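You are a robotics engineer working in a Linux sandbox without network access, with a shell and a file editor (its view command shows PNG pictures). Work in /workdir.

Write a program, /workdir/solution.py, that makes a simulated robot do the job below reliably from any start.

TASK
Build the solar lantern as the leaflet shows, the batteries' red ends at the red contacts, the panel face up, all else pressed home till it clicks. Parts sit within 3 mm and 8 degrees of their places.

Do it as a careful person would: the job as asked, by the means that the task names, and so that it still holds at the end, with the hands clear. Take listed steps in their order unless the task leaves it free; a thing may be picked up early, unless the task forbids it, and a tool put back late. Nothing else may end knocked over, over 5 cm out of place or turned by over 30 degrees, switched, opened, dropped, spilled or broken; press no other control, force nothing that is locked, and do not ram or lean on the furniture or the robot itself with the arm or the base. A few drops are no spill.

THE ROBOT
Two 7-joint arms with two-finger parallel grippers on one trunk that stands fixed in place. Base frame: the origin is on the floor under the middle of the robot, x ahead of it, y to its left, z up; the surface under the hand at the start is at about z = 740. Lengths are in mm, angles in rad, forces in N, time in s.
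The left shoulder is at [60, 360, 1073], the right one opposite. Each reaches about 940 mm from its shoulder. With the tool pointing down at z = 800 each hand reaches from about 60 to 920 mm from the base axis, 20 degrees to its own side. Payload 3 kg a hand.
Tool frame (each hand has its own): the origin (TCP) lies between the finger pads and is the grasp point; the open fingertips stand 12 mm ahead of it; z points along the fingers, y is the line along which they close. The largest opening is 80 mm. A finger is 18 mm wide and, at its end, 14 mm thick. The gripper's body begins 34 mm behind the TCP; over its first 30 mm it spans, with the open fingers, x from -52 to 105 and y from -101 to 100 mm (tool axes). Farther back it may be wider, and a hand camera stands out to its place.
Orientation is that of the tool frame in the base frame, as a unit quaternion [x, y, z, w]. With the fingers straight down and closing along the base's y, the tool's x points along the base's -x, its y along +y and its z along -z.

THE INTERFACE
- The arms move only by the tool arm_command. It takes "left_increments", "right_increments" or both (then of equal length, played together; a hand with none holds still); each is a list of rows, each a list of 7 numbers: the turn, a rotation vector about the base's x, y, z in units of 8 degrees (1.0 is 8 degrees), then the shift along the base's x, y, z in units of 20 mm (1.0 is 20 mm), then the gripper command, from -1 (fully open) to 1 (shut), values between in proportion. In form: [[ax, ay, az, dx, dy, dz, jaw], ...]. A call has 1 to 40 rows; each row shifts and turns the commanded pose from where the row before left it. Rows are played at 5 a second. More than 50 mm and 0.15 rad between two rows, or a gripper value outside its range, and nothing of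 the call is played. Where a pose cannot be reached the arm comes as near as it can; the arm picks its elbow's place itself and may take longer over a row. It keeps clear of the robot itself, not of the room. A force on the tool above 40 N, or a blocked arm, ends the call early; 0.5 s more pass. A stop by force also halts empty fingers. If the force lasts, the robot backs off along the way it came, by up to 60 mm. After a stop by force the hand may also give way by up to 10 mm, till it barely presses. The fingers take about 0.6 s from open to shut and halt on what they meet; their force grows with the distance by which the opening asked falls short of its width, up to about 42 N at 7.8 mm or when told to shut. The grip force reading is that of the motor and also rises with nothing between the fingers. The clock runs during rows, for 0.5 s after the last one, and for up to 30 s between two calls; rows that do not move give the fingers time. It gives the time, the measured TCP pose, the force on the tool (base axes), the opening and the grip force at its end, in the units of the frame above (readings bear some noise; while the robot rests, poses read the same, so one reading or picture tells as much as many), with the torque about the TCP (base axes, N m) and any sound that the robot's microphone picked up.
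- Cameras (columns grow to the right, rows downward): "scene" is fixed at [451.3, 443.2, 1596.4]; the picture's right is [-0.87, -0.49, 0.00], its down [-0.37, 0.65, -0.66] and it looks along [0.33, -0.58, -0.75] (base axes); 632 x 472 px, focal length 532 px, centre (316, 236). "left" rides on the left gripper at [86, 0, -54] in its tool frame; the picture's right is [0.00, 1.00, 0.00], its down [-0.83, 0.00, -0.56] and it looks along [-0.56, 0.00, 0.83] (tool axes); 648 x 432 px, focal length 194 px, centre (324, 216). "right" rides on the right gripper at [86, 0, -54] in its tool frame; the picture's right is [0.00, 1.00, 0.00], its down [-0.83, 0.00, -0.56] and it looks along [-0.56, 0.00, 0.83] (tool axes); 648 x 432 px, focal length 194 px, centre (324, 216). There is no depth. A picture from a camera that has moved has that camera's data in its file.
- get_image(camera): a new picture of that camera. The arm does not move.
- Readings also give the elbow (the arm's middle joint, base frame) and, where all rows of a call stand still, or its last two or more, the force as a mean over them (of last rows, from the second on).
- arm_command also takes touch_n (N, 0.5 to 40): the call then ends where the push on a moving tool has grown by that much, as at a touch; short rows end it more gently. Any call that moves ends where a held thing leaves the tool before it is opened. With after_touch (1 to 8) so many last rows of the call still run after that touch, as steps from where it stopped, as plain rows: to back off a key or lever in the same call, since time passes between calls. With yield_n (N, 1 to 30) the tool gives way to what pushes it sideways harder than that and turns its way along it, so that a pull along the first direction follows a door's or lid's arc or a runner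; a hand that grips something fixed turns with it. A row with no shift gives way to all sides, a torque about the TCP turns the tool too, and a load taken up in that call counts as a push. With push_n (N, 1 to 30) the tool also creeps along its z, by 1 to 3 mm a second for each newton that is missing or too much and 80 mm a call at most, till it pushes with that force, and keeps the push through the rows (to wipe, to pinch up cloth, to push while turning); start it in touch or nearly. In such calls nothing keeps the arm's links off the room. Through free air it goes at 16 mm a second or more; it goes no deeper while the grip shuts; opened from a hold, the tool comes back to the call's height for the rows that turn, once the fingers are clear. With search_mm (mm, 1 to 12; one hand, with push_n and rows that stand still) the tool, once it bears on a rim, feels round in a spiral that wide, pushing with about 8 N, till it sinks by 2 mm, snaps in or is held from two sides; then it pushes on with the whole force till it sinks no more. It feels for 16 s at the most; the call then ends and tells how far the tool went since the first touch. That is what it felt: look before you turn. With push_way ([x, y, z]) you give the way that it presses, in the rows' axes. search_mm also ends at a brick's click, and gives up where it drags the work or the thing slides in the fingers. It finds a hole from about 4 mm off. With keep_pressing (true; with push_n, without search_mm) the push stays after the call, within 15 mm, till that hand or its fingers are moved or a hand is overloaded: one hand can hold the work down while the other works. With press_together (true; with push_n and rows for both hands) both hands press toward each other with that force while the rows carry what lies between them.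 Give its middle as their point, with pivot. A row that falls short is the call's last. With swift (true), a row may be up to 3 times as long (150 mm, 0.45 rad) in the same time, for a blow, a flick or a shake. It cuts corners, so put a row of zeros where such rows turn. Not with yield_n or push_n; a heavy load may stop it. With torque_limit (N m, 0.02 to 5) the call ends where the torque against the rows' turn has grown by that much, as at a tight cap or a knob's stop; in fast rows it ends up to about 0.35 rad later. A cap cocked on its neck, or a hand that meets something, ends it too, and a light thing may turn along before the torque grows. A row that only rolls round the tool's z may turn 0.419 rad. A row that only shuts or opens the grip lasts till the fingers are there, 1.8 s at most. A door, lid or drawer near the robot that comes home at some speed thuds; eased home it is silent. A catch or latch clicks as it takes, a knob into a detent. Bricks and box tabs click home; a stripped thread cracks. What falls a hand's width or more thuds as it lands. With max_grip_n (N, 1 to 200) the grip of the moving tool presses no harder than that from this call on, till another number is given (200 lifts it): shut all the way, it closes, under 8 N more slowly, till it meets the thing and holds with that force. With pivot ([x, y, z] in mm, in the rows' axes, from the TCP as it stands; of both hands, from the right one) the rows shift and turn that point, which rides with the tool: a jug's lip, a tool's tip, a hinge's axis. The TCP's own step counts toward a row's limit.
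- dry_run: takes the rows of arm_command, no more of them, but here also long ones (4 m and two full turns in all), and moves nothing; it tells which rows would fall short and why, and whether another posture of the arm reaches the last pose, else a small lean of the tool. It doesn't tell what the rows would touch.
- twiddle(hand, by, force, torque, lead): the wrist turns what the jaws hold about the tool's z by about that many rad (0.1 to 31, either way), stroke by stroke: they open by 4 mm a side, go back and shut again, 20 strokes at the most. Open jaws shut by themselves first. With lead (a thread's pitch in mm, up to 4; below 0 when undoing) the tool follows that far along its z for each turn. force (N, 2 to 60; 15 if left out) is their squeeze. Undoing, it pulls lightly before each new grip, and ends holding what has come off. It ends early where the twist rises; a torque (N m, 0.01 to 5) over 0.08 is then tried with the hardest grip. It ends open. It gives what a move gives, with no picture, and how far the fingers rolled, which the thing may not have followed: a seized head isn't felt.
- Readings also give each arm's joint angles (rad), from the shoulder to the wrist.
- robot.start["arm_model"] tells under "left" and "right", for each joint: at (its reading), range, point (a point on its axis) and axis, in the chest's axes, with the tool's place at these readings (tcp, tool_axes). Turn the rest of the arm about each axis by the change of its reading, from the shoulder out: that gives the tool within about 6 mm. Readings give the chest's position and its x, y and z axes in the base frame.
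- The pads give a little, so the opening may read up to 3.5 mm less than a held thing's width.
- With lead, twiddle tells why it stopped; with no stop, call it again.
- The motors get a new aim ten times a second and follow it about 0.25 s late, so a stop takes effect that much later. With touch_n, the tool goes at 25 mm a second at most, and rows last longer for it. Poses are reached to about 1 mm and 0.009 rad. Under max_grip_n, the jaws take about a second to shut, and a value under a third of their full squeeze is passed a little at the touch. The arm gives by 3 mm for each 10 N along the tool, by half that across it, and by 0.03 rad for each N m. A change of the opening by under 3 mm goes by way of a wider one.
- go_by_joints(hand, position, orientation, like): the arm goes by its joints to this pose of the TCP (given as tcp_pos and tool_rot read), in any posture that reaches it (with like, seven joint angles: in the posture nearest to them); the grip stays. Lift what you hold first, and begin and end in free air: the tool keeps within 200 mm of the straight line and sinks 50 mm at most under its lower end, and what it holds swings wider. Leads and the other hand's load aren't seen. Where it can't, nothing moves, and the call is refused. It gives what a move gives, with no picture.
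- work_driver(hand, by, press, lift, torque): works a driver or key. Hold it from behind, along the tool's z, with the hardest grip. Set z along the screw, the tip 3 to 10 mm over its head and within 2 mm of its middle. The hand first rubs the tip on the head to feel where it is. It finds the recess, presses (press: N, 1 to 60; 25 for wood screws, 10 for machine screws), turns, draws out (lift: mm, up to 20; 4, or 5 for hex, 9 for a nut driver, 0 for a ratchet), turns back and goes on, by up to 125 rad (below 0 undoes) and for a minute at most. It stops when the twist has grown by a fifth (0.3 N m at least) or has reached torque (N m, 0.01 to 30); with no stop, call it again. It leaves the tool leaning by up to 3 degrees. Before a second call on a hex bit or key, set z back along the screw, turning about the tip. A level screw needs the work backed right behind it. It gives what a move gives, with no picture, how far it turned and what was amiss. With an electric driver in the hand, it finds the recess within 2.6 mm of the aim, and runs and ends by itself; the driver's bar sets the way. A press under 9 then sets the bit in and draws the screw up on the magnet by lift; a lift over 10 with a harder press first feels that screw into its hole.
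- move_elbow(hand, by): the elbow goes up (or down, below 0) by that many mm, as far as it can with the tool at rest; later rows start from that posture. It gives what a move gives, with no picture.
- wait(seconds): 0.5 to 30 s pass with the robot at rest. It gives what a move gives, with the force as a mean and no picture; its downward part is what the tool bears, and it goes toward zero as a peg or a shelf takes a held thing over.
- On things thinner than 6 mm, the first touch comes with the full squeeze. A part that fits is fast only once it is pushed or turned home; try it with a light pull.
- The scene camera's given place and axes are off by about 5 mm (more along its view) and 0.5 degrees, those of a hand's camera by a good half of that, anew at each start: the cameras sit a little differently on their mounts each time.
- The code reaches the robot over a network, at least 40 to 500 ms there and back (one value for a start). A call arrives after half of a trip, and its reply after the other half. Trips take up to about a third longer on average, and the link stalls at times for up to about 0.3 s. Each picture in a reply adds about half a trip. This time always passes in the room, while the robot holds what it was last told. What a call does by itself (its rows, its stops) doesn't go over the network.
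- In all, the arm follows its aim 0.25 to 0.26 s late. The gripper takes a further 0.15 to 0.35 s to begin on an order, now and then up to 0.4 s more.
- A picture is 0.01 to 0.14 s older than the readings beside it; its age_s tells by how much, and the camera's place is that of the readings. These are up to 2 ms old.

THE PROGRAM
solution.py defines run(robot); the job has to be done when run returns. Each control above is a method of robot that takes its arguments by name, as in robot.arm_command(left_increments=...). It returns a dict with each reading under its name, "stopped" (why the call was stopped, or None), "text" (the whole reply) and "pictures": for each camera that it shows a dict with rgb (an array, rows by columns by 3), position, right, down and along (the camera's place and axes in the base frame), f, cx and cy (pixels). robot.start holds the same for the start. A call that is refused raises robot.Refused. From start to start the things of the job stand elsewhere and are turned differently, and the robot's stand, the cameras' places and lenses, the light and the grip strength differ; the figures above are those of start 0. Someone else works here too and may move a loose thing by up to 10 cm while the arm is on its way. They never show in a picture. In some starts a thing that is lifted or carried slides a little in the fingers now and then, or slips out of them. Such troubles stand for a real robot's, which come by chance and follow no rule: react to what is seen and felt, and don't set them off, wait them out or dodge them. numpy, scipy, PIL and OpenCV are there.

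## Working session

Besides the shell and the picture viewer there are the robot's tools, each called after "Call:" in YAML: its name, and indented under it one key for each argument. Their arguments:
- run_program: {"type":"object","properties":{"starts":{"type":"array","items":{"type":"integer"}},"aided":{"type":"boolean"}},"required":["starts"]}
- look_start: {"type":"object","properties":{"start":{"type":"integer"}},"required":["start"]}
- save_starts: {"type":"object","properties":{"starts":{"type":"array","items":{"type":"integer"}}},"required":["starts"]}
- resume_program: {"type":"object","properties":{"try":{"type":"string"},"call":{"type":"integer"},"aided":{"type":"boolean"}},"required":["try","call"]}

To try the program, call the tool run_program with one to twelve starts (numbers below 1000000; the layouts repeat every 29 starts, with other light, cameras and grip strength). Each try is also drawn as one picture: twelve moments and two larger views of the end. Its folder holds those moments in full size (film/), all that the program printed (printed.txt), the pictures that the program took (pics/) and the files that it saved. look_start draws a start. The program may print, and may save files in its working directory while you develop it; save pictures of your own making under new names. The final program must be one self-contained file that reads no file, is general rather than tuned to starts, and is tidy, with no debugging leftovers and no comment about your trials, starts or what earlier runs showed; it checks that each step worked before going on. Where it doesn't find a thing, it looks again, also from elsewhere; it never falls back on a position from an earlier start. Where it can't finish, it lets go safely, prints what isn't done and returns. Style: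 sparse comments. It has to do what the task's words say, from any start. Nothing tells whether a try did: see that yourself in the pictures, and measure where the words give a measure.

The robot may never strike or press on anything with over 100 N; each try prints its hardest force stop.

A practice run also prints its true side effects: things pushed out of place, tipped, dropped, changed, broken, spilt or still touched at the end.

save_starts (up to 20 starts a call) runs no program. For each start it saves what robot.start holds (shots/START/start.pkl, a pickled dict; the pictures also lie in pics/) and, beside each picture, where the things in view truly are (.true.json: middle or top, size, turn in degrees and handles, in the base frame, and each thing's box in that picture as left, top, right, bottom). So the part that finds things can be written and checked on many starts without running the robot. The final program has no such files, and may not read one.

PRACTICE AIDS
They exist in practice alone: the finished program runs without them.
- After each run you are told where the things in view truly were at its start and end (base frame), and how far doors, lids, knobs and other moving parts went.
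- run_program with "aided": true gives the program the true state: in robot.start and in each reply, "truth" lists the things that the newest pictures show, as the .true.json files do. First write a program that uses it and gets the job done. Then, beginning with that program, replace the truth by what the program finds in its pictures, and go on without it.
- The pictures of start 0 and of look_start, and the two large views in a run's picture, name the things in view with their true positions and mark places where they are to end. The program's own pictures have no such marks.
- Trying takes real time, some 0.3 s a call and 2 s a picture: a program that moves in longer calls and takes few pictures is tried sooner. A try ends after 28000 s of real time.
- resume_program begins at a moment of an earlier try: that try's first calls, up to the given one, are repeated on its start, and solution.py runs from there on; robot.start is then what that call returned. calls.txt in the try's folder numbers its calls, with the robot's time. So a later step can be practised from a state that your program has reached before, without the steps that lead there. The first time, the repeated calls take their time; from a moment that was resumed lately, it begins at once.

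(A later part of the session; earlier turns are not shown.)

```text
                                                                                                                                                                                                                                                                                                                                                                                                                                                                                                                                                                                                                                                                                                                                                                                                                                                                                                                                                                                                                                                                                                                                                                                                                                                                                                                                                                                                                                                                                                                                                                                                                                                                                                                                                                                                                                                                                                                                                                                                                                                                                                                                                                                                                                                                                                                                                                                                                           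                                                                                                                                                                       .

start 64: the program ran to its end; ended at 643 s after 404 calls; force stops 0; side effects: none; picture: runs/041_start64/film.png
truly, at the start (base frame, mm): lantern foot middle [787.0, -71.0, 756.0], turned -91.0 degrees; lantern solar panel middle [623.0, 55.0, 756.0], turned -102.0 degrees; red-ended battery middle [645.0, 156.0, 753.0], turned -12.0 degrees; red-ended battery middle [635.0, 112.0, 753.0], turned -12.0 degrees; lamp unit middle [750.0, 73.0, 774.0], turned -83.0 degrees; opal shade middle [798.0, 176.0, 776.0], turned -96.0 degrees; corner post middle [848.0, -291.0, 804.0], turned -105.0 degrees; corner post middle [838.0, -329.0, 804.0], turned -105.0 degrees; corner post middle [828.0, -368.0, 804.0], turned -105.0 degrees; corner post middle [818.0, -407.0, 804.0], turned -105.0 degrees; lantern roof middle [645.0, -140.0, 754.0], turned -80.0 degrees; panel frame middle [737.0, -386.0, 748.0], turned -103.0 degrees; parts rest middle [632.0, 98.0, 747.0], turned -102.0 degrees
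truly, at the end (base frame, mm): lantern foot middle [787.0, -70.0, 756.0], turned -92.0 degrees; lantern solar panel middle [787.0, -69.0, 872.0], turned -92.0 degrees; lamp unit middle [787.0, -70.0, 790.0], turned -92.0 degrees; opal shade middle [787.0, -70.0, 818.0], turned -92.0 degrees; corner post middle [743.0, -110.0, 803.0], turned -91.0 degrees; corner post middle [746.0, -26.0, 803.0], turned -122.0 degrees; corner post middle [827.0, -113.0, 803.0], turned -123.0 degrees; corner post middle [830.0, -29.0, 803.0], turned -108.0 degrees; lantern roof middle [787.0, -70.0, 861.0], turned -92.0 degrees; panel frame middle [787.0, -70.0, 869.0], turned -92.0 degrees
                                                                                                                                                                                                                                                                                                                                                                                                                                                                                                                                                                                                                                                                                                                                                                                                                                                                                                                                                                                                                                                                                                                                                                                                                                                                                                                                                                                                                                                                                                                                                                                                                                                                                                                                                                                 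                                                                                                                                                                                                                                                                                                                                                                                                                                                                                                                                                                                                                                                                                                                                                                                                                 .

start 65: the program ran to its end; ended at 874 s after 461 calls; force stops 0; side effects: none; picture: runs/041_start65/film.png
truly, at the start (base frame, mm): lantern foot middle [773.0, -116.0, 756.0], turned -92.0 degrees; lantern solar panel middle [690.0, 116.0, 756.0], turned -85.0 degrees; red-ended battery middle [681.0, 220.0, 753.0], turned 5.0 degrees; red-ended battery middle [685.0, 175.0, 753.0], turned 5.0 degrees; lamp unit middle [810.0, 71.0, 774.0], turned -115.0 degrees; opal shade middle [810.0, 172.0, 776.0], turned -119.0 degrees; corner post middle [830.0, -288.0, 804.0], turned -91.0 degrees; corner post middle [829.0, -328.0, 804.0], turned -91.0 degrees; corner post middle [828.0, -367.0, 804.0], turned -91.0 degrees; corner post middle [827.0, -407.0, 804.0], turned -91.0 degrees; lantern roof middle [723.0, -261.0, 754.0], turned -79.0 degrees; panel frame middle [578.0, -386.0, 748.0], turned -89.0 degrees; parts rest middle [686.0, 160.0, 747.0], turned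 -85.0 degrees
truly, at the end (base frame, mm): lantern foot middle [774.0, -114.0, 756.0], turned -91.0 degrees; lantern solar panel middle [774.0, -114.0, 872.0], turned -91.0 degrees; lamp unit middle [774.0, -114.0, 790.0], turned 179.0 degrees; opal shade middle [774.0, -114.0, 818.0], turned -91.0 degrees; corner post middle [815.0, -157.0, 803.0], turned -61.0 degrees; corner post middle [731.0, -156.0, 803.0], turned -76.0 degrees; corner post middle [732.0, -72.0, 803.0], turned -61.0 degrees; corner post middle [816.0, -73.0, 803.0], turned -91.0 degrees; lantern roof middle [774.0, -114.0, 861.0], turned -91.0 degrees; panel frame middle [774.0, -114.0, 869.0], turned -91.0 degrees
                                                                                                                                                                                                                                                                                                                                                                                                                                                                                                                                                                                                                                                                                                                                                                                                                                                                                                                                                                                                                                                                                                                                                                                                                                                                                                                                                                                                                                                                                                                                                                                                                                                                                                                                                               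                                                                                                                                                                                                                                                                                                                                                                                                                                                                                                                                                                                                                                                                                                                                                                                                                                   .

start 66: the program ran to its end; ended at 602 s after 367 calls; force stops 0; side effects: none; picture: runs/041_start66/film.png
truly, at the start (base frame, mm): lantern foot middle [719.0, -120.0, 756.0], turned -94.0 degrees; lantern solar panel middle [620.0, 110.0, 756.0], turned -110.0 degrees; red-ended battery middle [656.0, 208.0, 753.0], turned -20.0 degrees; red-ended battery middle [641.0, 165.0, 753.0], turned -20.0 degrees; lamp unit middle [781.0, 50.0, 774.0], turned -82.0 degrees; opal shade middle [801.0, 193.0, 776.0], turned -95.0 degrees; corner post middle [832.0, -286.0, 804.0], turned -65.0 degrees; corner post middle [848.0, -322.0, 804.0], turned -65.0 degrees; corner post middle [865.0, -359.0, 804.0], turned -65.0 degrees; corner post middle [882.0, -395.0, 804.0], turned -65.0 degrees; lantern roof middle [720.0, -294.0, 754.0], turned -95.0 degrees; panel frame middle [593.0, -331.0, 748.0], turned -67.0 degrees; parts rest middle [635.0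, 151.0, 747.0], turned -110.0 degrees
truly, at the end (base frame, mm): lantern foot middle [721.0, -120.0, 756.0], turned -94.0 degrees; lantern solar panel middle [720.0, -120.0, 872.0], turned -94.0 degrees; lamp unit middle [721.0, -120.0, 790.0], turned -94.0 degrees; opal shade middle [721.0, -120.0, 818.0], turned -93.0 degrees; corner post middle [765.0, -81.0, 803.0], turned -49.0 degrees; corner post middle [760.0, -165.0, 803.0], turned -64.0 degrees; corner post middle [681.0, -75.0, 803.0], turned -79.0 degrees; corner post middle [676.0, -159.0, 803.0], turned -49.0 degrees; lantern roof middle [721.0, -120.0, 861.0], turned -94.0 degrees; panel frame middle [721.0, -120.0, 869.0], turned -93.0 degrees; parts rest middle [635.0, 151.0, 747.0], turned -110.0 degrees
                                                                                                                                                                                                                                                                                                                                                                                                                                                                                                                                                                                                                                                                                                                                                                                                                                                                                                                                                                                                                                                                                                                                                                                                                                                                                                                                                                                                                                                                                                                                                                                                                                                                       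                                                                                                                                                                                                                                                                                                                                                                                                                                                                                                                                                                                                                                                                                                                                                                                                                                                                                                                           .

start 67: the program ran to its end; ended at 725 s after 389 calls; force stops 0; side effects: none; picture: runs/041_start67/film.png
truly, at the start (base frame, mm): lantern foot middle [705.0, -74.0, 756.0], turned -106.0 degrees; lantern solar panel middle [647.0, 105.0, 756.0], turned -76.0 degrees; red-ended battery middle [621.0, 206.0, 753.0], turned 14.0 degrees; red-ended battery middle [633.0, 162.0, 753.0], turned 14.0 degrees; lamp unit middle [844.0, -30.0, 774.0], turned -109.0 degrees; opal shade middle [754.0, 193.0, 776.0], turned -105.0 degrees; corner post middle [803.0, -299.0, 804.0], turned -71.0 degrees; corner post middle [816.0, -337.0, 804.0], turned -71.0 degrees; corner post middle [829.0, -375.0, 804.0], turned -71.0 degrees; corner post middle [842.0, -413.0, 804.0], turned -71.0 degrees; lantern roof middle [673.0, -259.0, 754.0], turned -98.0 degrees;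 panel frame middle [715.0, -397.0, 748.0], turned -89.0 degrees; parts rest middle [636.0, 148.0, 747.0], turned -76.0 degrees; post holder middle [822.0, -356.0, 752.0], turned -71.0 degrees
truly, at the end (base frame, mm): lantern foot middle [705.0, -75.0, 756.0], turned -106.0 degrees; lantern solar panel middle [705.0, -75.0, 872.0], turned -106.0 degrees; lamp unit middle [705.0, -75.0, 790.0], turned -106.0 degrees; opal shade middle [705.0, -75.0, 818.0], turned -106.0 degrees; corner post middle [757.0, -46.0, 803.0], turned -46.0 degrees; corner post middle [733.0, -127.0, 803.0], turned -61.0 degrees; corner post middle [676.0, -23.0, 803.0], turned -46.0 degrees; corner post middle [653.0, -103.0, 803.0], turned -46.0 degrees; lantern roof middle [705.0, -75.0, 861.0], turned -106.0 degrees; panel frame middle [705.0, -75.0, 869.0], turned -106.0 degrees; parts rest middle [636.0, 148.0, 747.0], turned -76.0 degrees
                                                                                                                                                                                                                                                                                                                                                                                                                                                                                                                                                                                                                                                                                                                                                                                                                                                                                                                                                                                                                                                                                                                                                                                                                                                                                                                                                                                                                                                                                                              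                                                                                                                                                                                                                                                                                                                                                                                                                                                                                                                                                                                                                                                                                                                                                                                                                                                                                                                                                                                                                                                                                    .

start 68: the program ran to its end; ended at 645 s after 400 calls; force stops 0; side effects: none; picture: runs/041_start68/film.png
truly, at the start (base frame, mm): lantern foot middle [739.0, -69.0, 756.0], turned -94.0 degrees; lantern solar panel middle [679.0, 89.0, 756.0], turned -83.0 degrees; red-ended battery middle [667.0, 192.0, 753.0], turned 7.0 degrees; red-ended battery middle [672.0, 148.0, 753.0], turned 7.0 degrees; lamp unit middle [863.0, 83.0, 774.0], turned -87.0 degrees; opal shade middle [813.0, 224.0, 776.0], turned -75.0 degrees; corner post middle [788.0, -249.0, 804.0], turned -94.0 degrees; corner post middle [785.0, -289.0, 804.0], turned -94.0 degrees; corner post middle [782.0, -329.0, 804.0], turned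 -94.0 degrees; corner post middle [779.0, -369.0, 804.0], turned -94.0 degrees; lantern roof middle [606.0, -183.0, 754.0], turned -84.0 degrees; panel frame middle [598.0, -358.0, 748.0], turned -93.0 degrees; parts rest middle [674.0, 133.0, 747.0], turned -83.0 degrees
truly, at the end (base frame, mm): lantern foot middle [737.0, -69.0, 756.0], turned -95.0 degrees; lantern solar panel middle [737.0, -69.0, 872.0], turned -96.0 degrees; lamp unit middle [737.0, -69.0, 790.0], turned -96.0 degrees; opal shade middle [737.0, -69.0, 818.0], turned -96.0 degrees; corner post middle [775.0, -115.0, 803.0], turned -95.0 degrees; corner post middle [692.0, -107.0, 803.0], turned -79.0 degrees; corner post middle [699.0, -23.0, 803.0], turned -66.0 degrees; corner post middle [783.0, -31.0, 803.0], turned -80.0 degrees; lantern roof middle [737.0, -69.0, 861.0], turned -96.0 degrees; panel frame middle [737.0, -69.0, 869.0], turned -96.0 degrees
                                                                                                                                                                                                                                                                                                                                                                                                                                                                                                                                                                                                                                                                                                                                                                                                                                                                                                                                                                                                                                                                                                                                                                                                                                                                                                                                                                                                                                                                                                  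                                                                                                                                                                                                                                                                                                                                                                                                                                                                                                                                                                                                                                                                                                                                                                                                                                                                                                                                                                                                                                                                                                .

start 69: the program ran to its end; ended at 738 s after 392 calls; force stops 0; side effects: none; picture: runs/041_start69/film.png
truly, at the start (base frame, mm): lantern foot middle [726.0, -60.0, 756.0], turned -75.0 degrees; lantern solar panel middle [626.0, 70.0, 756.0], turned -91.0 degrees; red-ended battery middle [627.0, 174.0, 753.0], turned -1.0 degrees; red-ended battery middle [626.0, 129.0, 753.0], turned -1.0 degrees; lamp unit middle [787.0, 64.0, 774.0], turned -94.0 degrees; opal shade middle [885.0, 108.0, 776.0], turned -87.0 degrees; corner post middle [808.0, -227.0, 804.0], turned -73.0 degrees; corner post middle [820.0, -266.0, 804.0], turned -73.0 degrees; corner post middle [831.0, -304.0, 804.0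], turned -73.0 degrees; corner post middle [843.0, -342.0, 804.0], turned -73.0 degrees; lantern roof middle [662.0, -195.0, 754.0], turned -92.0 degrees; panel frame middle [698.0, -313.0, 748.0], turned -74.0 degrees; parts rest middle [626.0, 114.0, 747.0], turned -91.0 degrees; post holder middle [826.0, -285.0, 752.0], turned -73.0 degrees
truly, at the end (base frame, mm): lantern foot middle [725.0, -58.0, 756.0], turned -75.0 degrees; lantern solar panel middle [725.0, -58.0, 872.0], turned -74.0 degrees; lamp unit middle [725.0, -58.0, 790.0], turned -75.0 degrees; opal shade middle [725.0, -58.0, 818.0], turned -74.0 degrees; corner post middle [776.0, -88.0, 803.0], turned -60.0 degrees; corner post middle [754.0, -7.0, 803.0], turned -45.0 degrees; corner post middle [695.0, -110.0, 803.0], turned -45.0 degrees; corner post middle [673.0, -29.0, 803.0], turned -59.0 degrees; lantern roof middle [725.0, -58.0, 861.0], turned -74.0 degrees; panel frame middle [725.0, -58.0, 869.0], turned -74.0 degrees
                                                                                                                                                                                                                                                                                                                                                                                                                                                                                                                                                                                                                                                                                                                                                                                                                                                                                                                                                                                                                                                                                                                                                                                                                                                                                                                                                                                                                          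                                                                                                                                                                                                                                                                                                                                                                                                                                                                                                                                                                                                                                                                                                                                                                                                                                                                                                                                                                                                                                                                                                                                                                        .

start 70: the program ran to its end; ended at 753 s after 404 calls; force stops 0; side effects: none; picture: runs/041_start70/film.png
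truly, at the start (base frame, mm): lantern foot middle [706.0, -108.0, 756.0], turned -110.0 degrees; lantern solar panel middle [597.0, 84.0, 756.0], turned -99.0 degrees; red-ended battery middle [613.0, 187.0, 753.0], turned -9.0 degrees; red-ended battery middle [606.0, 142.0, 753.0], turned -9.0 degrees; lamp unit middle [840.0, 65.0, 774.0], turned -70.0 degrees; opal shade middle [874.0, 209.0, 776.0], turned -97.0 degrees; corner post middle [855.0, -264.0, 804.0], turned -119.0 degrees; corner post middle [836.0, -299.0, 804.0], turned -119.0 degrees; corner post middle [816.0, -334.0, 804.0], turned -119.0 degrees; corner post middle [797.0, -369.0, 804.0], turned -119.0 degrees; lantern roof middle [666.0, -276.0, 754.0], turned -99.0 degrees; panel frame middle [704.0, -435.0, 748.0], turned -65.0 degrees; parts rest middle [604.0, 128.0, 747.0], turned -99.0 degrees; post holder middle [826.0, -317.0, 752.0], turned -119.0 degrees
truly, at the end (base frame, mm): lantern foot middle [705.0, -108.0, 756.0], turned -110.0 degrees; lantern solar panel middle [705.0, -108.0, 872.0], turned -110.0 degrees; lamp unit middle [705.0, -108.0, 790.0], turned -110.0 degrees; opal shade middle [705.0, -108.0, 818.0], turned -110.0 degrees; corner post middle [651.0, -133.0, 803.0], turned -110.0 degrees; corner post middle [680.0, -54.0, 803.0], turned -140.0 degrees; corner post middle [730.0, -162.0, 803.0], turned -95.0 degrees; corner post middle [759.0, -83.0, 803.0], turned -110.0 degrees; lantern roof middle [705.0, -108.0, 861.0], turned -110.0 degrees; panel frame middle [705.0, -108.0, 869.0], turned -20.0 degrees; parts rest middle [604.0, 127.0, 747.0], turned -99.0 degrees
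                                                                                                                                                                                                                                                                                                                                                                                                                                                                                                                                                                                                                                                                                                                                                                                                                                                                                                                                                                                                                                                                                                                                                                                                                                                                                                                                                                                                                                                                                                                                                                                                                                                                                                                                                                                                                                                                                                                                                                                                                                                                                                                                                                                                                                                                                                                                                                                                                                                                                                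                                                                                                  .

start 71: the program ran to its end; ended at 620 s after 389 calls; force stops 0; side effects: none; picture: runs/041_start71/film.png
truly, at the start (base frame, mm): lantern foot middle [703.0, -82.0, 756.0], turned -104.0 degrees; lantern solar panel middle [613.0, 80.0, 756.0], turned -93.0 degrees; red-ended battery middle [619.0, 184.0, 753.0], turned -3.0 degrees; red-ended battery middle [616.0, 139.0, 753.0], turned -3.0 degrees; lamp unit middle [844.0, 42.0, 774.0], turned -92.0 degrees; opal shade middle [791.0, 210.0, 776.0], turned -72.0 degrees; corner post middle [794.0, -200.0, 804.0], turned -96.0 degrees; corner post middle [790.0, -240.0, 804.0], turned -96.0 degrees; corner post middle [786.0, -280.0, 804.0], turned -96.0 degrees; corner post middle [782.0, -320.0, 804.0], turned -96.0 degrees; lantern roof middle [649.0, -232.0, 754.0], turned -84.0 degrees; panel frame middle [600.0, -337.0, 748.0], turned -91.0 degrees; parts rest middle [616.0, 124.0, 747.0], turned -93.0 degrees
truly, at the end (base frame, mm): lantern foot middle [703.0, -82.0, 756.0], turned -105.0 degrees; lantern solar panel middle [704.0, -81.0, 872.0], turned -104.0 degrees; lamp unit middle [703.0, -82.0, 790.0], turned -104.0 degrees; opal shade middle [703.0, -82.0, 818.0], turned -105.0 degrees; corner post middle [733.0, -133.0, 803.0], turned -90.0 degrees; corner post middle [652.0, -112.0, 803.0], turned -90.0 degrees; corner post middle [673.0, -30.0, 803.0], turned -75.0 degrees; corner post middle [754.0, -51.0, 803.0], turned -75.0 degrees; lantern roof middle [703.0, -82.0, 861.0], turned -105.0 degrees; panel frame middle [703.0, -82.0, 869.0], turned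 -104.0 degrees; parts rest middle [616.0, 123.0, 747.0], turned -93.0 degrees
                                                                                                                                                                                                                                                                                                                                                                                                                                                                                                                                                                                                                                                                                                                                                                                                                                                                                                                                                                                                                                                                                                                                                                                                                                                                                                                                                                                                                                                                                                                                                                                                                                                                                                                                                                                                                                                                                                                                                                                                                                                                                                                                                                                                                                                                                                                                                                                                                 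                                                                                                                                                                                 .

start 72: the program ran to its end; ended at 738 s after 405 calls; force stops 0; side effects: none; picture: runs/041_start72/film.png
truly, at the start (base frame, mm): lantern foot middle [759.0, -88.0, 756.0], turned -60.0 degrees; lantern solar panel middle [690.0, 92.0, 756.0], turned -80.0 degrees; red-ended battery middle [673.0, 194.0, 753.0], turned 10.0 degrees; red-ended battery middle [681.0, 150.0, 753.0], turned 10.0 degrees; lamp unit middle [792.0, 75.0, 774.0], turned -91.0 degrees; opal shade middle [889.0, 82.0, 776.0], turned -58.0 degrees; corner post middle [822.0, -212.0, 804.0], turned -93.0 degrees; corner post middle [820.0, -252.0, 804.0], turned -93.0 degrees; corner post middle [818.0, -292.0, 804.0], turned -93.0 degrees; corner post middle [816.0, -332.0, 804.0], turned -93.0 degrees; lantern roof middle [653.0, -264.0, 754.0], turned -62.0 degrees; panel frame middle [714.0, -385.0, 748.0], turned -87.0 degrees; parts rest middle [683.0, 135.0, 747.0], turned -80.0 degrees; post holder middle [819.0, -272.0, 752.0], turned -93.0 degrees
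truly, at the end (base frame, mm): lantern foot middle [758.0, -87.0, 756.0], turned -60.0 degrees; lantern solar panel middle [759.0, -87.0, 872.0], turned -60.0 degrees; lamp unit middle [758.0, -87.0, 790.0], turned -61.0 degrees; opal shade middle [758.0, -87.0, 818.0], turned -61.0 degrees; corner post middle [816.0, -103.0, 803.0], turned -45.0 degrees; corner post middle [701.0, -71.0, 803.0], turned -76.0 degrees; corner post middle [743.0, -144.0, 803.0], turned -106.0 degrees; corner post middle [774.0, -30.0, 803.0], turned -91.0 degrees; lantern roof middle [758.0, -87.0, 861.0], turned -61.0 degrees; panel frame middle [758.0, -87.0, 869.0], turned -61.0 degrees
                                                                                                                                                                                                                                                                                                                                                                                                                                                                                                                                                                                                                                                                                                                                                                                                                                                                                                                                                                                                                                                                                                                                                                                                                                                                                                                                                                                                                                                                                                                                                                                                                                                                                                                                                                                   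                                                                                                                                                                                                                                                                                                                                                                                                                                                                                                                                                                                                                                                                                                                                                                                                               .
```

```bash
cd /workdir && export OMP_NUM_THREADS=1 && python3 dev/sm.py 041 | cut -c1-400 | head -80; cat build.sh; wc -l src/*.py
```

```text
041_start61  |BAr tP* |BAl tP* U |LAr tP* |SHl t C(T,0.79,2.2) [shade] t5* |POr t*P |POr t*P |POr tP* |POr tP* |ROr t C(T,0.83,1.8) [roof ] t9* |PVr t C(T,0.43,3.2) |FRr t C(T,0.89,1.6) [panel] t* END 589|747
041_start62  h(shade a 0.93) |BAr tP* U |BAr tP* |LAl h(post h 0.26) t*P |SHl t C(T,0.78,1.9) [shade] tt* |POr t*P |POr t*P |POr tPtP* |POr t*P |ROr !carry the roof slipped out! tu0.81 h(roof a 0.00) FOUND(0.1) [roof ] t4*p [lamp ] t10 [roof ] t10 [shade] tt* U |PVr t C(T,0.49,2.5) |FRr t C(T,0.84,1.6) [panel] t* END 812|887
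041_start63  h(shade a 0.90) |BAr tP* |BAr tP* |LAl h(post h 0.51) t*P |SHl t C(T,0.82,2.2) [shade] tt* |POr t*P |POr t*P |POr tP* |POr t*P |ROr t C(T,0.84,1.9) [roof ] t6* |PVr t C(T,0.50,2.1) |FRr t C(T,0.90,1.8) [panel] tt* END 654|783
041_start64  |BAr tP* |BAr tP* |LAr tP* |SHl t3 C(T,0.85,2.1) [shade] t* |POr tP* U |POr tPt*P |POr t*P |POr t*P |ROr t C(T,0.87,1.9) [roof ] t5pt4* [lamp ] t* |PVr t C(T,0.66,1.5) |FRr tt C(T,0.95,2.2) [panel] t* END 642|785
041_start65  |BAr tP* |BAlR t |BAr tP* |LAl tP* |SHl tt C(T,0.83,2.2) [shade] t3* |POr tP* |POr tPtP* U |POr tP* |POr t*P |ROr t C(T,0.92,1.5) [roof ] t4* |PVr s0.55 tppt* C(T,0.59,2.2) [lamp ] t10 [roof ] t10 [shade] t9* U |FRr t C(T,0.92,1.9) [panel] t3* END 874|978
041_start66  |BAr tP* |BAl tP* |LAl t*P |SHl t C(T,0.78,2.3) [shade] t3* U |POr tP* |POr t*P |POr t*P |POr tP* |ROr t C(T,0.89,1.5) [roof ] t10* |PVr t C(T,0.50,1.0) |FRr t C(T,0.94,1.7) [panel] t* END 602|732
041_start67  |BAr slid(0,6,-4°) slid(-0,6,-4°) tP* |BAl tP* |LAr tP* |SHl tt C(T,0.86,2.5) [shade] t4* |POr slid(0,16,-0°) slid(-1,16,0°) tP* |POr tP* |POr tPtP* |POr t*P |ROr t C(T,0.88,1.7) [roof ] tt* |PVr s0.55 t C(T,0.57,2.5) |FRr t C(T,0.88,2.3) [panel] tt* END 725|841
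041_start68  |BAr tP* U |BAl tP* U |LAl tP* |SHl tt C(T,0.80,2.4) [shade] t4* |POr t*P |POr tP* |POr tP* |POr tPt*P |ROr t C(T,0.81,2.2) [roof ] t4pt7* [lamp ] t* |PVl s0.55 t C(T,0.43,2.8) |FRr t C(T,0.86,1.9) [panel] t* END 645|780
041_start69  |BAr tP* U |BAl tP* U |LAl t*P |SHl tt C(T,0.74,1.9) [shade] tt* |POr tP* |POr t*P |POr tP* |POr tP* |ROr t C(T,0.89,1.6) [roof ] t3* |PVr t C(T,0.38,3.8) |FRr ttpt4 C(T,0.94,1.8) [panel] t* [lamp ] t* U END 738|865
041_start70  |BAr tP* |BAr tP* |LAl tP* |SHl t3 C(T,0.85,2.6) [shade] t* |POr tPP* |POr tP* |POr tPtP* |POr t*P |ROr t C(T,0.88,2.1) [roof ] t7pt* [lamp ] t* |PVr s0.55 slid(2,-0,7°) s0.57 tt C(T,0.48,2.0) |FRr t3 {#384p} C(T,0.88,1.6) [panel] t3* [lamp ] t* END 753|826
041_start71  |BAr tP* |BAl tPP* |LAl tP* |SHl t6 C(T,0.83,2.3) [shade] t3* |POr tP* |POr tP* |POr t*P |POr tP* |ROr t C(T,0.91,2.0) [roof ] t4* |PVr t C(T,0.60,2.1) |FRr t C(T,0.93,2.1) [panel] tt* END 620|806
041_start72  |BAr !insert the battery slipped out! U tu0.74 h(battery a 0.00) FOUND(2.5) [batte] t16* U |BAl tP* |LAl tP* |SHl s0.57 tt C(T,0.58,1.5) [shade] t4* |POr tP* |POr tP* |POr tP* |POr t*P |ROr t C(T,0.93,1.8) [roof ] t3* |PVr t C(T,0.62,1.8) |FRr t C(T,0.88,1.8) [panel] tt* END 738|853
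#!/bin/bash
cd /workdir
cat src/[a-y]_*.py > solution.py
if [ "$1" != final ]; then echo "_EXTRA = [n for n in ('calibrate', 'approach', 'take', 'carry', 'insert', 'fill', 'deliver', 'thumb', 'rake', 'search', 'confirm', 'recover', 'put_back', 'fasten') if hasattr(Job, n)]" >> solution.py; cat dev/debug.py >> solution.py; [ -n "$1" ] && cat "$1" >> solution.py; fi
python3 -c "import solution" && wc -l solution.py
  182 src/a_geom.py
  111 src/b_shapes.py
  462 src/c_vision.py
  182 src/d_arm.py
  220 src/e_plan.py
  631 src/f_job.py
 1788 total
```

```bash
cd /workdir && cat src/a_geom.py src/b_shapes.py
```

```text
"""Builds the solar lantern: batteries, lamp, shade, posts, roof, panel, frame.

Parts are found by fitting box-and-rod models to the hand cameras' pictures.
Lengths are in mm, angles in degrees, poses are 4 x 4 matrices in the base frame.
"""
import itertools

import cv2
import numpy as np
from scipy.spatial.transform import Rotation

TABLE = 740.0
UP = np.array([0.0, 0.0, 1.0])
HANDS = ('left', 'right')
WOOD, GREEN, GOLD, RED, BLUE, PALE, DARK, ANY = range(8)


class Trouble(Exception):
    """A step did not work."""


# ---------------------------------------------------------------- geometry

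def pose(p=(0, 0, 0), turn=(0, 0, 0)):
    T = np.eye(4)
    T[:3, :3] = Rotation.from_rotvec(np.radians(turn)).as_matrix()
    T[:3, 3] = p
    return T


def spin(yaw):
    return pose(turn=(0, 0, yaw))


def inv(T):
    return np.linalg.inv(T)


def apply(T, points):
    return np.asarray(points, float) @ T[:3, :3].T + T[:3, 3]


def shifted(T, d):
    return pose(d) @ T


def raised(T, dz):
    return shifted(T, dz * UP)


def turned(T, turn, about):
    return pose(about, turn) @ pose(-np.asarray(about)) @ T


def unit(v):
    return v / np.maximum(np.sqrt((v * v).sum(-1, keepdims=True)), 1e-9)


def turn_between(A, B):
    return np.degrees(Rotation.from_matrix(B[:3, :3] @ A[:3, :3].T).as_rotvec())


def distance(A, B):
    return np.linalg.norm(A[:3, 3] - B[:3, 3])


def wrap(angle):
    return (angle + 180) % 360 - 180


DOWN = pose(turn=(0, 180, 0))


class Solids:
    """Boxes and rods (round about their own z), each with a pose, half sizes and a colour."""

    def __init__(self, T, half, rod, colour):
        self.T, self.half, self.rod, self.colour = T, half, rod, colour

    def __add__(self, other):
        return Solids(*(np.concatenate(pair) for pair in zip(vars(self).values(), vars(other).values())))

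    def __getitem__(self, keep):
        return Solids(*(a[keep] for a in vars(self).values()))

    def moved(self, T):
        return Solids(T @ self.T, self.half, self.rod, self.colour)

    def grown(self, d):
        return Solids(self.T, self.half + d, self.rod, self.colour)

    def lowest(self):
        upright = np.abs(self.T[:, 2, :3]) * self.half
        across = np.where(self.rod, np.hypot(upright[:, 0], upright[:, 1]), upright[:, 0] + upright[:, 1])
        return (self.T[:, 2, 3] - across - upright[:, 2]).min()

    def highest(self):
        return -self.moved(DOWN).lowest()

    def corners(self):
        signs = np.array(list(itertools.product((1, -1), repeat=3)))
        return (self.T[:, None, :3, 3] + (signs * self.half[:, None]) @ self.T[:, :3, :3].transpose(0, 2, 1)).reshape(-1, 3)

    def cast(self, eye, points):
        """First hit of each ray (1 is at its point, inf is none) and the colour there."""
        rays, to = points - eye, self.T[:, :3, 3] - eye
        ways = unit(rays)
        middle = unit(ways.sum(0))
        cone = np.arccos(np.clip((ways @ middle).min(initial=1), -1, 1))
        size = np.linalg.norm(self.half, axis=1) / np.linalg.norm(to, axis=1)
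        s = self[(size >= 1) | (np.arccos(np.clip(unit(to) @ middle, -1, 1)) < cone + np.arcsin(np.minimum(size, 1)))]
        if not len(s.T) or not len(points):
            return np.full(len(points), np.inf), np.full(len(points), WOOD)
        axes = s.T[:, :3, :3].transpose(2, 0, 1)
        o = (axes * (eye - s.T[:, :3, 3])).sum(2)[..., None]
        d = (axes.reshape(-1, 3) @ rays.T).reshape(3, len(s.T), -1) + 1e-12
        centre, spread = -o / d, s.half.T[..., None] / np.abs(d)
        near, far = (centre - spread).max(0), (centre + spread).min(0)
        r = s.rod
        if r.any():
            o, d = o[:2, r], d[:2, r]
            A, B = (d * d).sum(0), (o * d).sum(0)
            square = B * B - A * ((o * o).sum(0) - s.half[r, :1] ** 2)
            root = np.sqrt(np.maximum(square, 0))
            near[r] = np.maximum(near[r], (-B - root) / A)
            far[r] = np.where(square > 0, np.minimum(far[r], (-B + root) / A), -1)
        t = np.where((near < far) & (near > 0), near, np.inf)
        first = t.min(0)
        return first, np.where(np.isfinite(first), s.colour[t.argmin(0)], WOOD)

    def gap(self, other, enough=40.0):
        """A lower bound of the distance to other solids, by separating axes."""
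        d = other.T[None, :, :3, 3] - self.T[:, None, :3, 3]
        spans = [np.einsum('mij,mj->mi', np.abs(s.T[:, :3, :3]), s.half) for s in (self, other)]
        i, j = np.nonzero((np.abs(d) - spans[0][:, None] - spans[1][None]).max(2) < enough)
        if not len(i):
            return enough
        A, B = self.T[i, :3, :3], other.T[j, :3, :3]
        a, b = A.transpose(0, 2, 1), B.transpose(0, 2, 1)
        crossed = np.cross(a[:, :, None], b[:, None]).reshape(-1, 9, 3)
        axes = unit(np.concatenate([a, b, crossed, d[i, j, None]], 1))
        apart = np.abs(axes @ d[i, j, :, None])[..., 0]
        for solids, k, R in ((self, i, A), (other, j, B)):
            e = np.abs(axes @ R) * solids.half[k, None]
            apart -= e[..., 2] + np.where(solids.rod[k, None], np.hypot(e[..., 0], e[..., 1]), e[..., 0] + e[..., 1])
        apart[np.linalg.norm(axes, axis=2) < 0.5] = -np.inf
        return min(enough, apart.max(1).min())


NOTHING = Solids(np.zeros((0, 4, 4)), np.zeros((0, 3)), np.zeros(0, bool), np.zeros(0, int))


def box(colour, x, y, z, rod=False):
    """A solid between limits; a single number stands for plus and minus that much."""
    lo, hi = np.array([sorted(v) if np.ndim(v) else (-v, v) for v in (x, y, z)], float).T
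    return Solids(pose((lo + hi) / 2)[None], ((hi - lo) / 2)[None], np.array([rod]), np.array([colour]))


def rod(colour, radius, z, x=0, y=0):
    return box(colour, (x - radius, x + radius), (y - radius, y + radius), z, rod=True)


def join(solids):
    return sum(solids, NOTHING)


def fourfold(solids):
    return join(solids.moved(spin(a)) for a in (0, 90, 180, 270))


def walls(colour, inner, outer, z):
    return fourfold(box(colour, (inner, outer), outer, z))


def gripper(width):
    fingers = join(box(DARK, 9, (s * width / 2, s * (width / 2 + 14)), (-6, 12))
                   + box(PALE, 10.5, (s * width / 2, s * (width / 2 + 27)), (-34, -6)) for s in (1, -1))
    return fingers + PALM


PALM = (box(PALE, 24, 102, (-50, -34)) + box(PALE, 33, 103, (-104, -50)) + box(DARK, (-52, -29), 35, (-82, -45))
        + box(DARK, (30, 106), 16, (-82, -46)) + rod(PALE, 58, (-270, -104)))


# ---------------------------------------------------------------- the parts

class Kind:
    """A sort of thing, with z up and 0 at its underside.

    key is its main colour and hint the colour it is searched by; it looks the same after a turn by period.
    """

    def __init__(self, name, solids, key, period, hint=None):
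        self.name, self.solids, self.key, self.period, self.hint = name, solids, key, period, hint or key
        self.bites, self.press, self.gentle = [], 0, False

    def handled(self, width, bites, entry, wide=16, narrow=10, round_grip=False):
        """bites are heights on the part, depths in the pads and perhaps a shift across them and another width; the best first.

        entry is its way from first touch to home. The jaws are wider than it by wide to take it, by narrow to let go.
        """
        self.width, self.bites, self.entry = width, [bite + (0, width)[len(bite) - 2:] for bite in bites], entry
        self.wide, self.narrow, self.round_grip = wide, narrow, round_grip

    def latched(self, press, top, flank=None, gentle=False):
        """It clicks home under press at most; a gentle part clicks onto another part, not onto the foot.

        top and flank give the opening, x and z for pressing on it with the fingertips.
        """
        self.press, self.top, self.flank, self.gentle = press, top, flank, gentle


SIGNS = list(itertools.product((1, -1), (1, -1)))
ON_SIDE = pose(turn=(0, 90, 0))
OTHER_END = pose((0, 0, 118), (180, 0, 0))
EASEL = pose((0, 0, 2), (-30, 0, 0))

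FOOT = Kind('foot', box(GREEN, 52, 52, (0, 16)) + box(DARK, 29.5, 29.5, (16, 18.7))
            + fourfold(rod(DARK, 4.2, (16, 16.1), 42, 42))
            + join(box(RED if a > 0 else PALE, (25.8 * a, 28 * a), (10 * b, 22 * b), (18.7, 33)) for a, b in SIGNS),
            GREEN, 360)
BATTERY = Kind('battery', (rod(DARK, 7, (-24.4, 9.6)) + rod(RED, 7, (9.6, 22.8))).moved(raised(ON_SIDE, 7)), RED, 360)
LAMP = Kind('lamp unit', box(PALE, 33, 33, (0, 26.5)) + box(PALE, 23.8, 23.8, (26.5, 33)) + rod(PALE, 9, (33, 67)), PALE, 90)
SHADE = Kind('shade', walls(PALE, 24.6, 27, (0, 66)) + walls(GREEN, 24.6, 27, (66, 72)), PALE, 90, GREEN)
POST = Kind('post', rod(GOLD, 3.9, (1.5, 113.5)) + rod(GOLD, 2, (0, 117.5)), GOLD, 0)
ROOF = Kind('roof', box(GREEN, 52, 52, (7.5, 13)) + box(GREEN, 22.2, 22.2, (0.5, 22.5)) + fourfold(
    rod(ANY, 5, (13, 13.1), 42, 42) + box(GREEN, (14.8, 24.8), (22.8, 24.8), (13, 27))
    + box(GREEN, (22.8, 24.8), (14.8, 24.8), (13, 27))), GREEN, 90)
PANEL = Kind('solar panel', box(DARK, 22, 22, (0, 2.9)) + box(ANY, 22, 22, (2.9, 3)) + box(BLUE, 20.5, 20.5, (3, 3.05)),
             BLUE, 180)
FRAME = Kind('panel frame', walls(GOLD, 26, 29, (0, 14.5)) + walls(GOLD, 19.5, 29, (14.5, 17)), GOLD, 90)
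REST = Kind('parts rest', box(PALE, 85, 40, (0, 6)) + box(DARK, (31, 59), 14, (6, 15))
            + join(box(DARK, (x + 6.5 * a, x + 8.5 * a), (16.5 * b, 21.5 * b), (6, 10)) for x in (-15, -60) for a, b in SIGNS),
            PALE, 360, BLUE)
HOLDER = Kind('post holder', box(PALE, 85, 25, (0, 25)), PALE, 180, GOLD)
LEAFLET = Kind('leaflet', box(ANY, 210, (0, 4), (0, 305)).moved(EASEL), PALE, 360)

BATTERY.handled(14, [(7, 7), (7, 8.5), (7, 9.7), (7, 7, 13), (7, 7, -13), (7, 7, 5, 50), (7, 7, -5, 50)],
                entry=14, narrow=4)
LAMP.handled(18, [(56, 0), (60, 0), (56, 4), (61, 8.5), (13, 14, 0, 66), (13, 24, 0, 66)], entry=18, wide=20, round_grip=True)
SHADE.handled(54, [(58, 0), (63, 0), (12, 0)], entry=8)
POST.handled(8, [(98, 0), (104, 0), (104, 4), (98, 8.9), (106, 8.9), (78, 8.9), (59, 8.9), (30, 8.9), (8, 8.9)],
             entry=12, wide=14, narrow=8, round_grip=True)
ROOF.handled(44, [(19, 7), (19, 8.5), (3.5, 9)], entry=9)
PANEL.handled(44, [(1.5, 9.8), (1.5, 11.3)], entry=5, narrow=8)
FRAME.handled(58, [(11, 5), (11, 8), (6, 5)], entry=15, wide=14)

BATTERY.latched(12, top=(0, -7, 14))
LAMP.latched(15, top=(0, 0, 67), flank=(0, 30, 29))
SHADE.latched(12, top=(40, 0, 72), flank=(0, 27, 28), gentle=True)
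POST.latched(10, top=(0, 0, 118))
ROOF.latched(12, top=(68, 0, 13), gentle=True)
FRAME.latched(12, top=(38, 0, 17), gentle=True)

STEPS = [(BATTERY, pose((0, 15, 20))), (BATTERY, pose((0, -15, 20))), (LAMP, pose((0, 0, 16))), (SHADE, pose((0, 0, 42))),
         *[(POST, pose((42 * a, 42 * b, 4))) for a, b in SIGNS],
         (ROOF, pose((0, 0, 107.5))), (PANEL, pose((0, 0, 130.3))), (FRAME, pose((0, 0, 120.5)))]
LOADS = {REST: [(BATTERY, pose((x, 0, 6), (0, 0, 90))) for x in (-15, -60)] + [(PANEL, pose((45, 0, 15)))],
         HOLDER: [(POST, pose((x, 0, 5))) for x in (-60, -20, 20, 60)]}


class Thing:
    """A thing in the room. What it carries moves with it."""

    def __init__(self, kind, T):
        self.kind, self.T, self.load, self.carrier, self.clicked = kind, T, [], None, False

    def family(self):
        return [self] + self.load

    def solids(self, T=None):
        own = join(t.kind.solids.moved(t.T) for t in self.family())
        return own if T is None else own.moved(T @ inv(self.T))

    def middle(self):
        return self.kind.solids.moved(self.T).T[:, :3, 3].mean(0)

    def misfit(self, T):
        """How far its farthest corner is from where it would be in the pose T."""
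        corners = self.kind.solids.corners()
        return np.linalg.norm(apply(self.T, corners) - apply(T, corners), axis=1).max()

    def put(self, T):
        change = T @ inv(self.T)
        for t in self.family():
            t.T = change @ t.T

    def ride(self, carrier):
        if self.carrier:
            self.carrier.load.remove(self)
        self.carrier = carrier
        if carrier:
            carrier.load.append(self)
```

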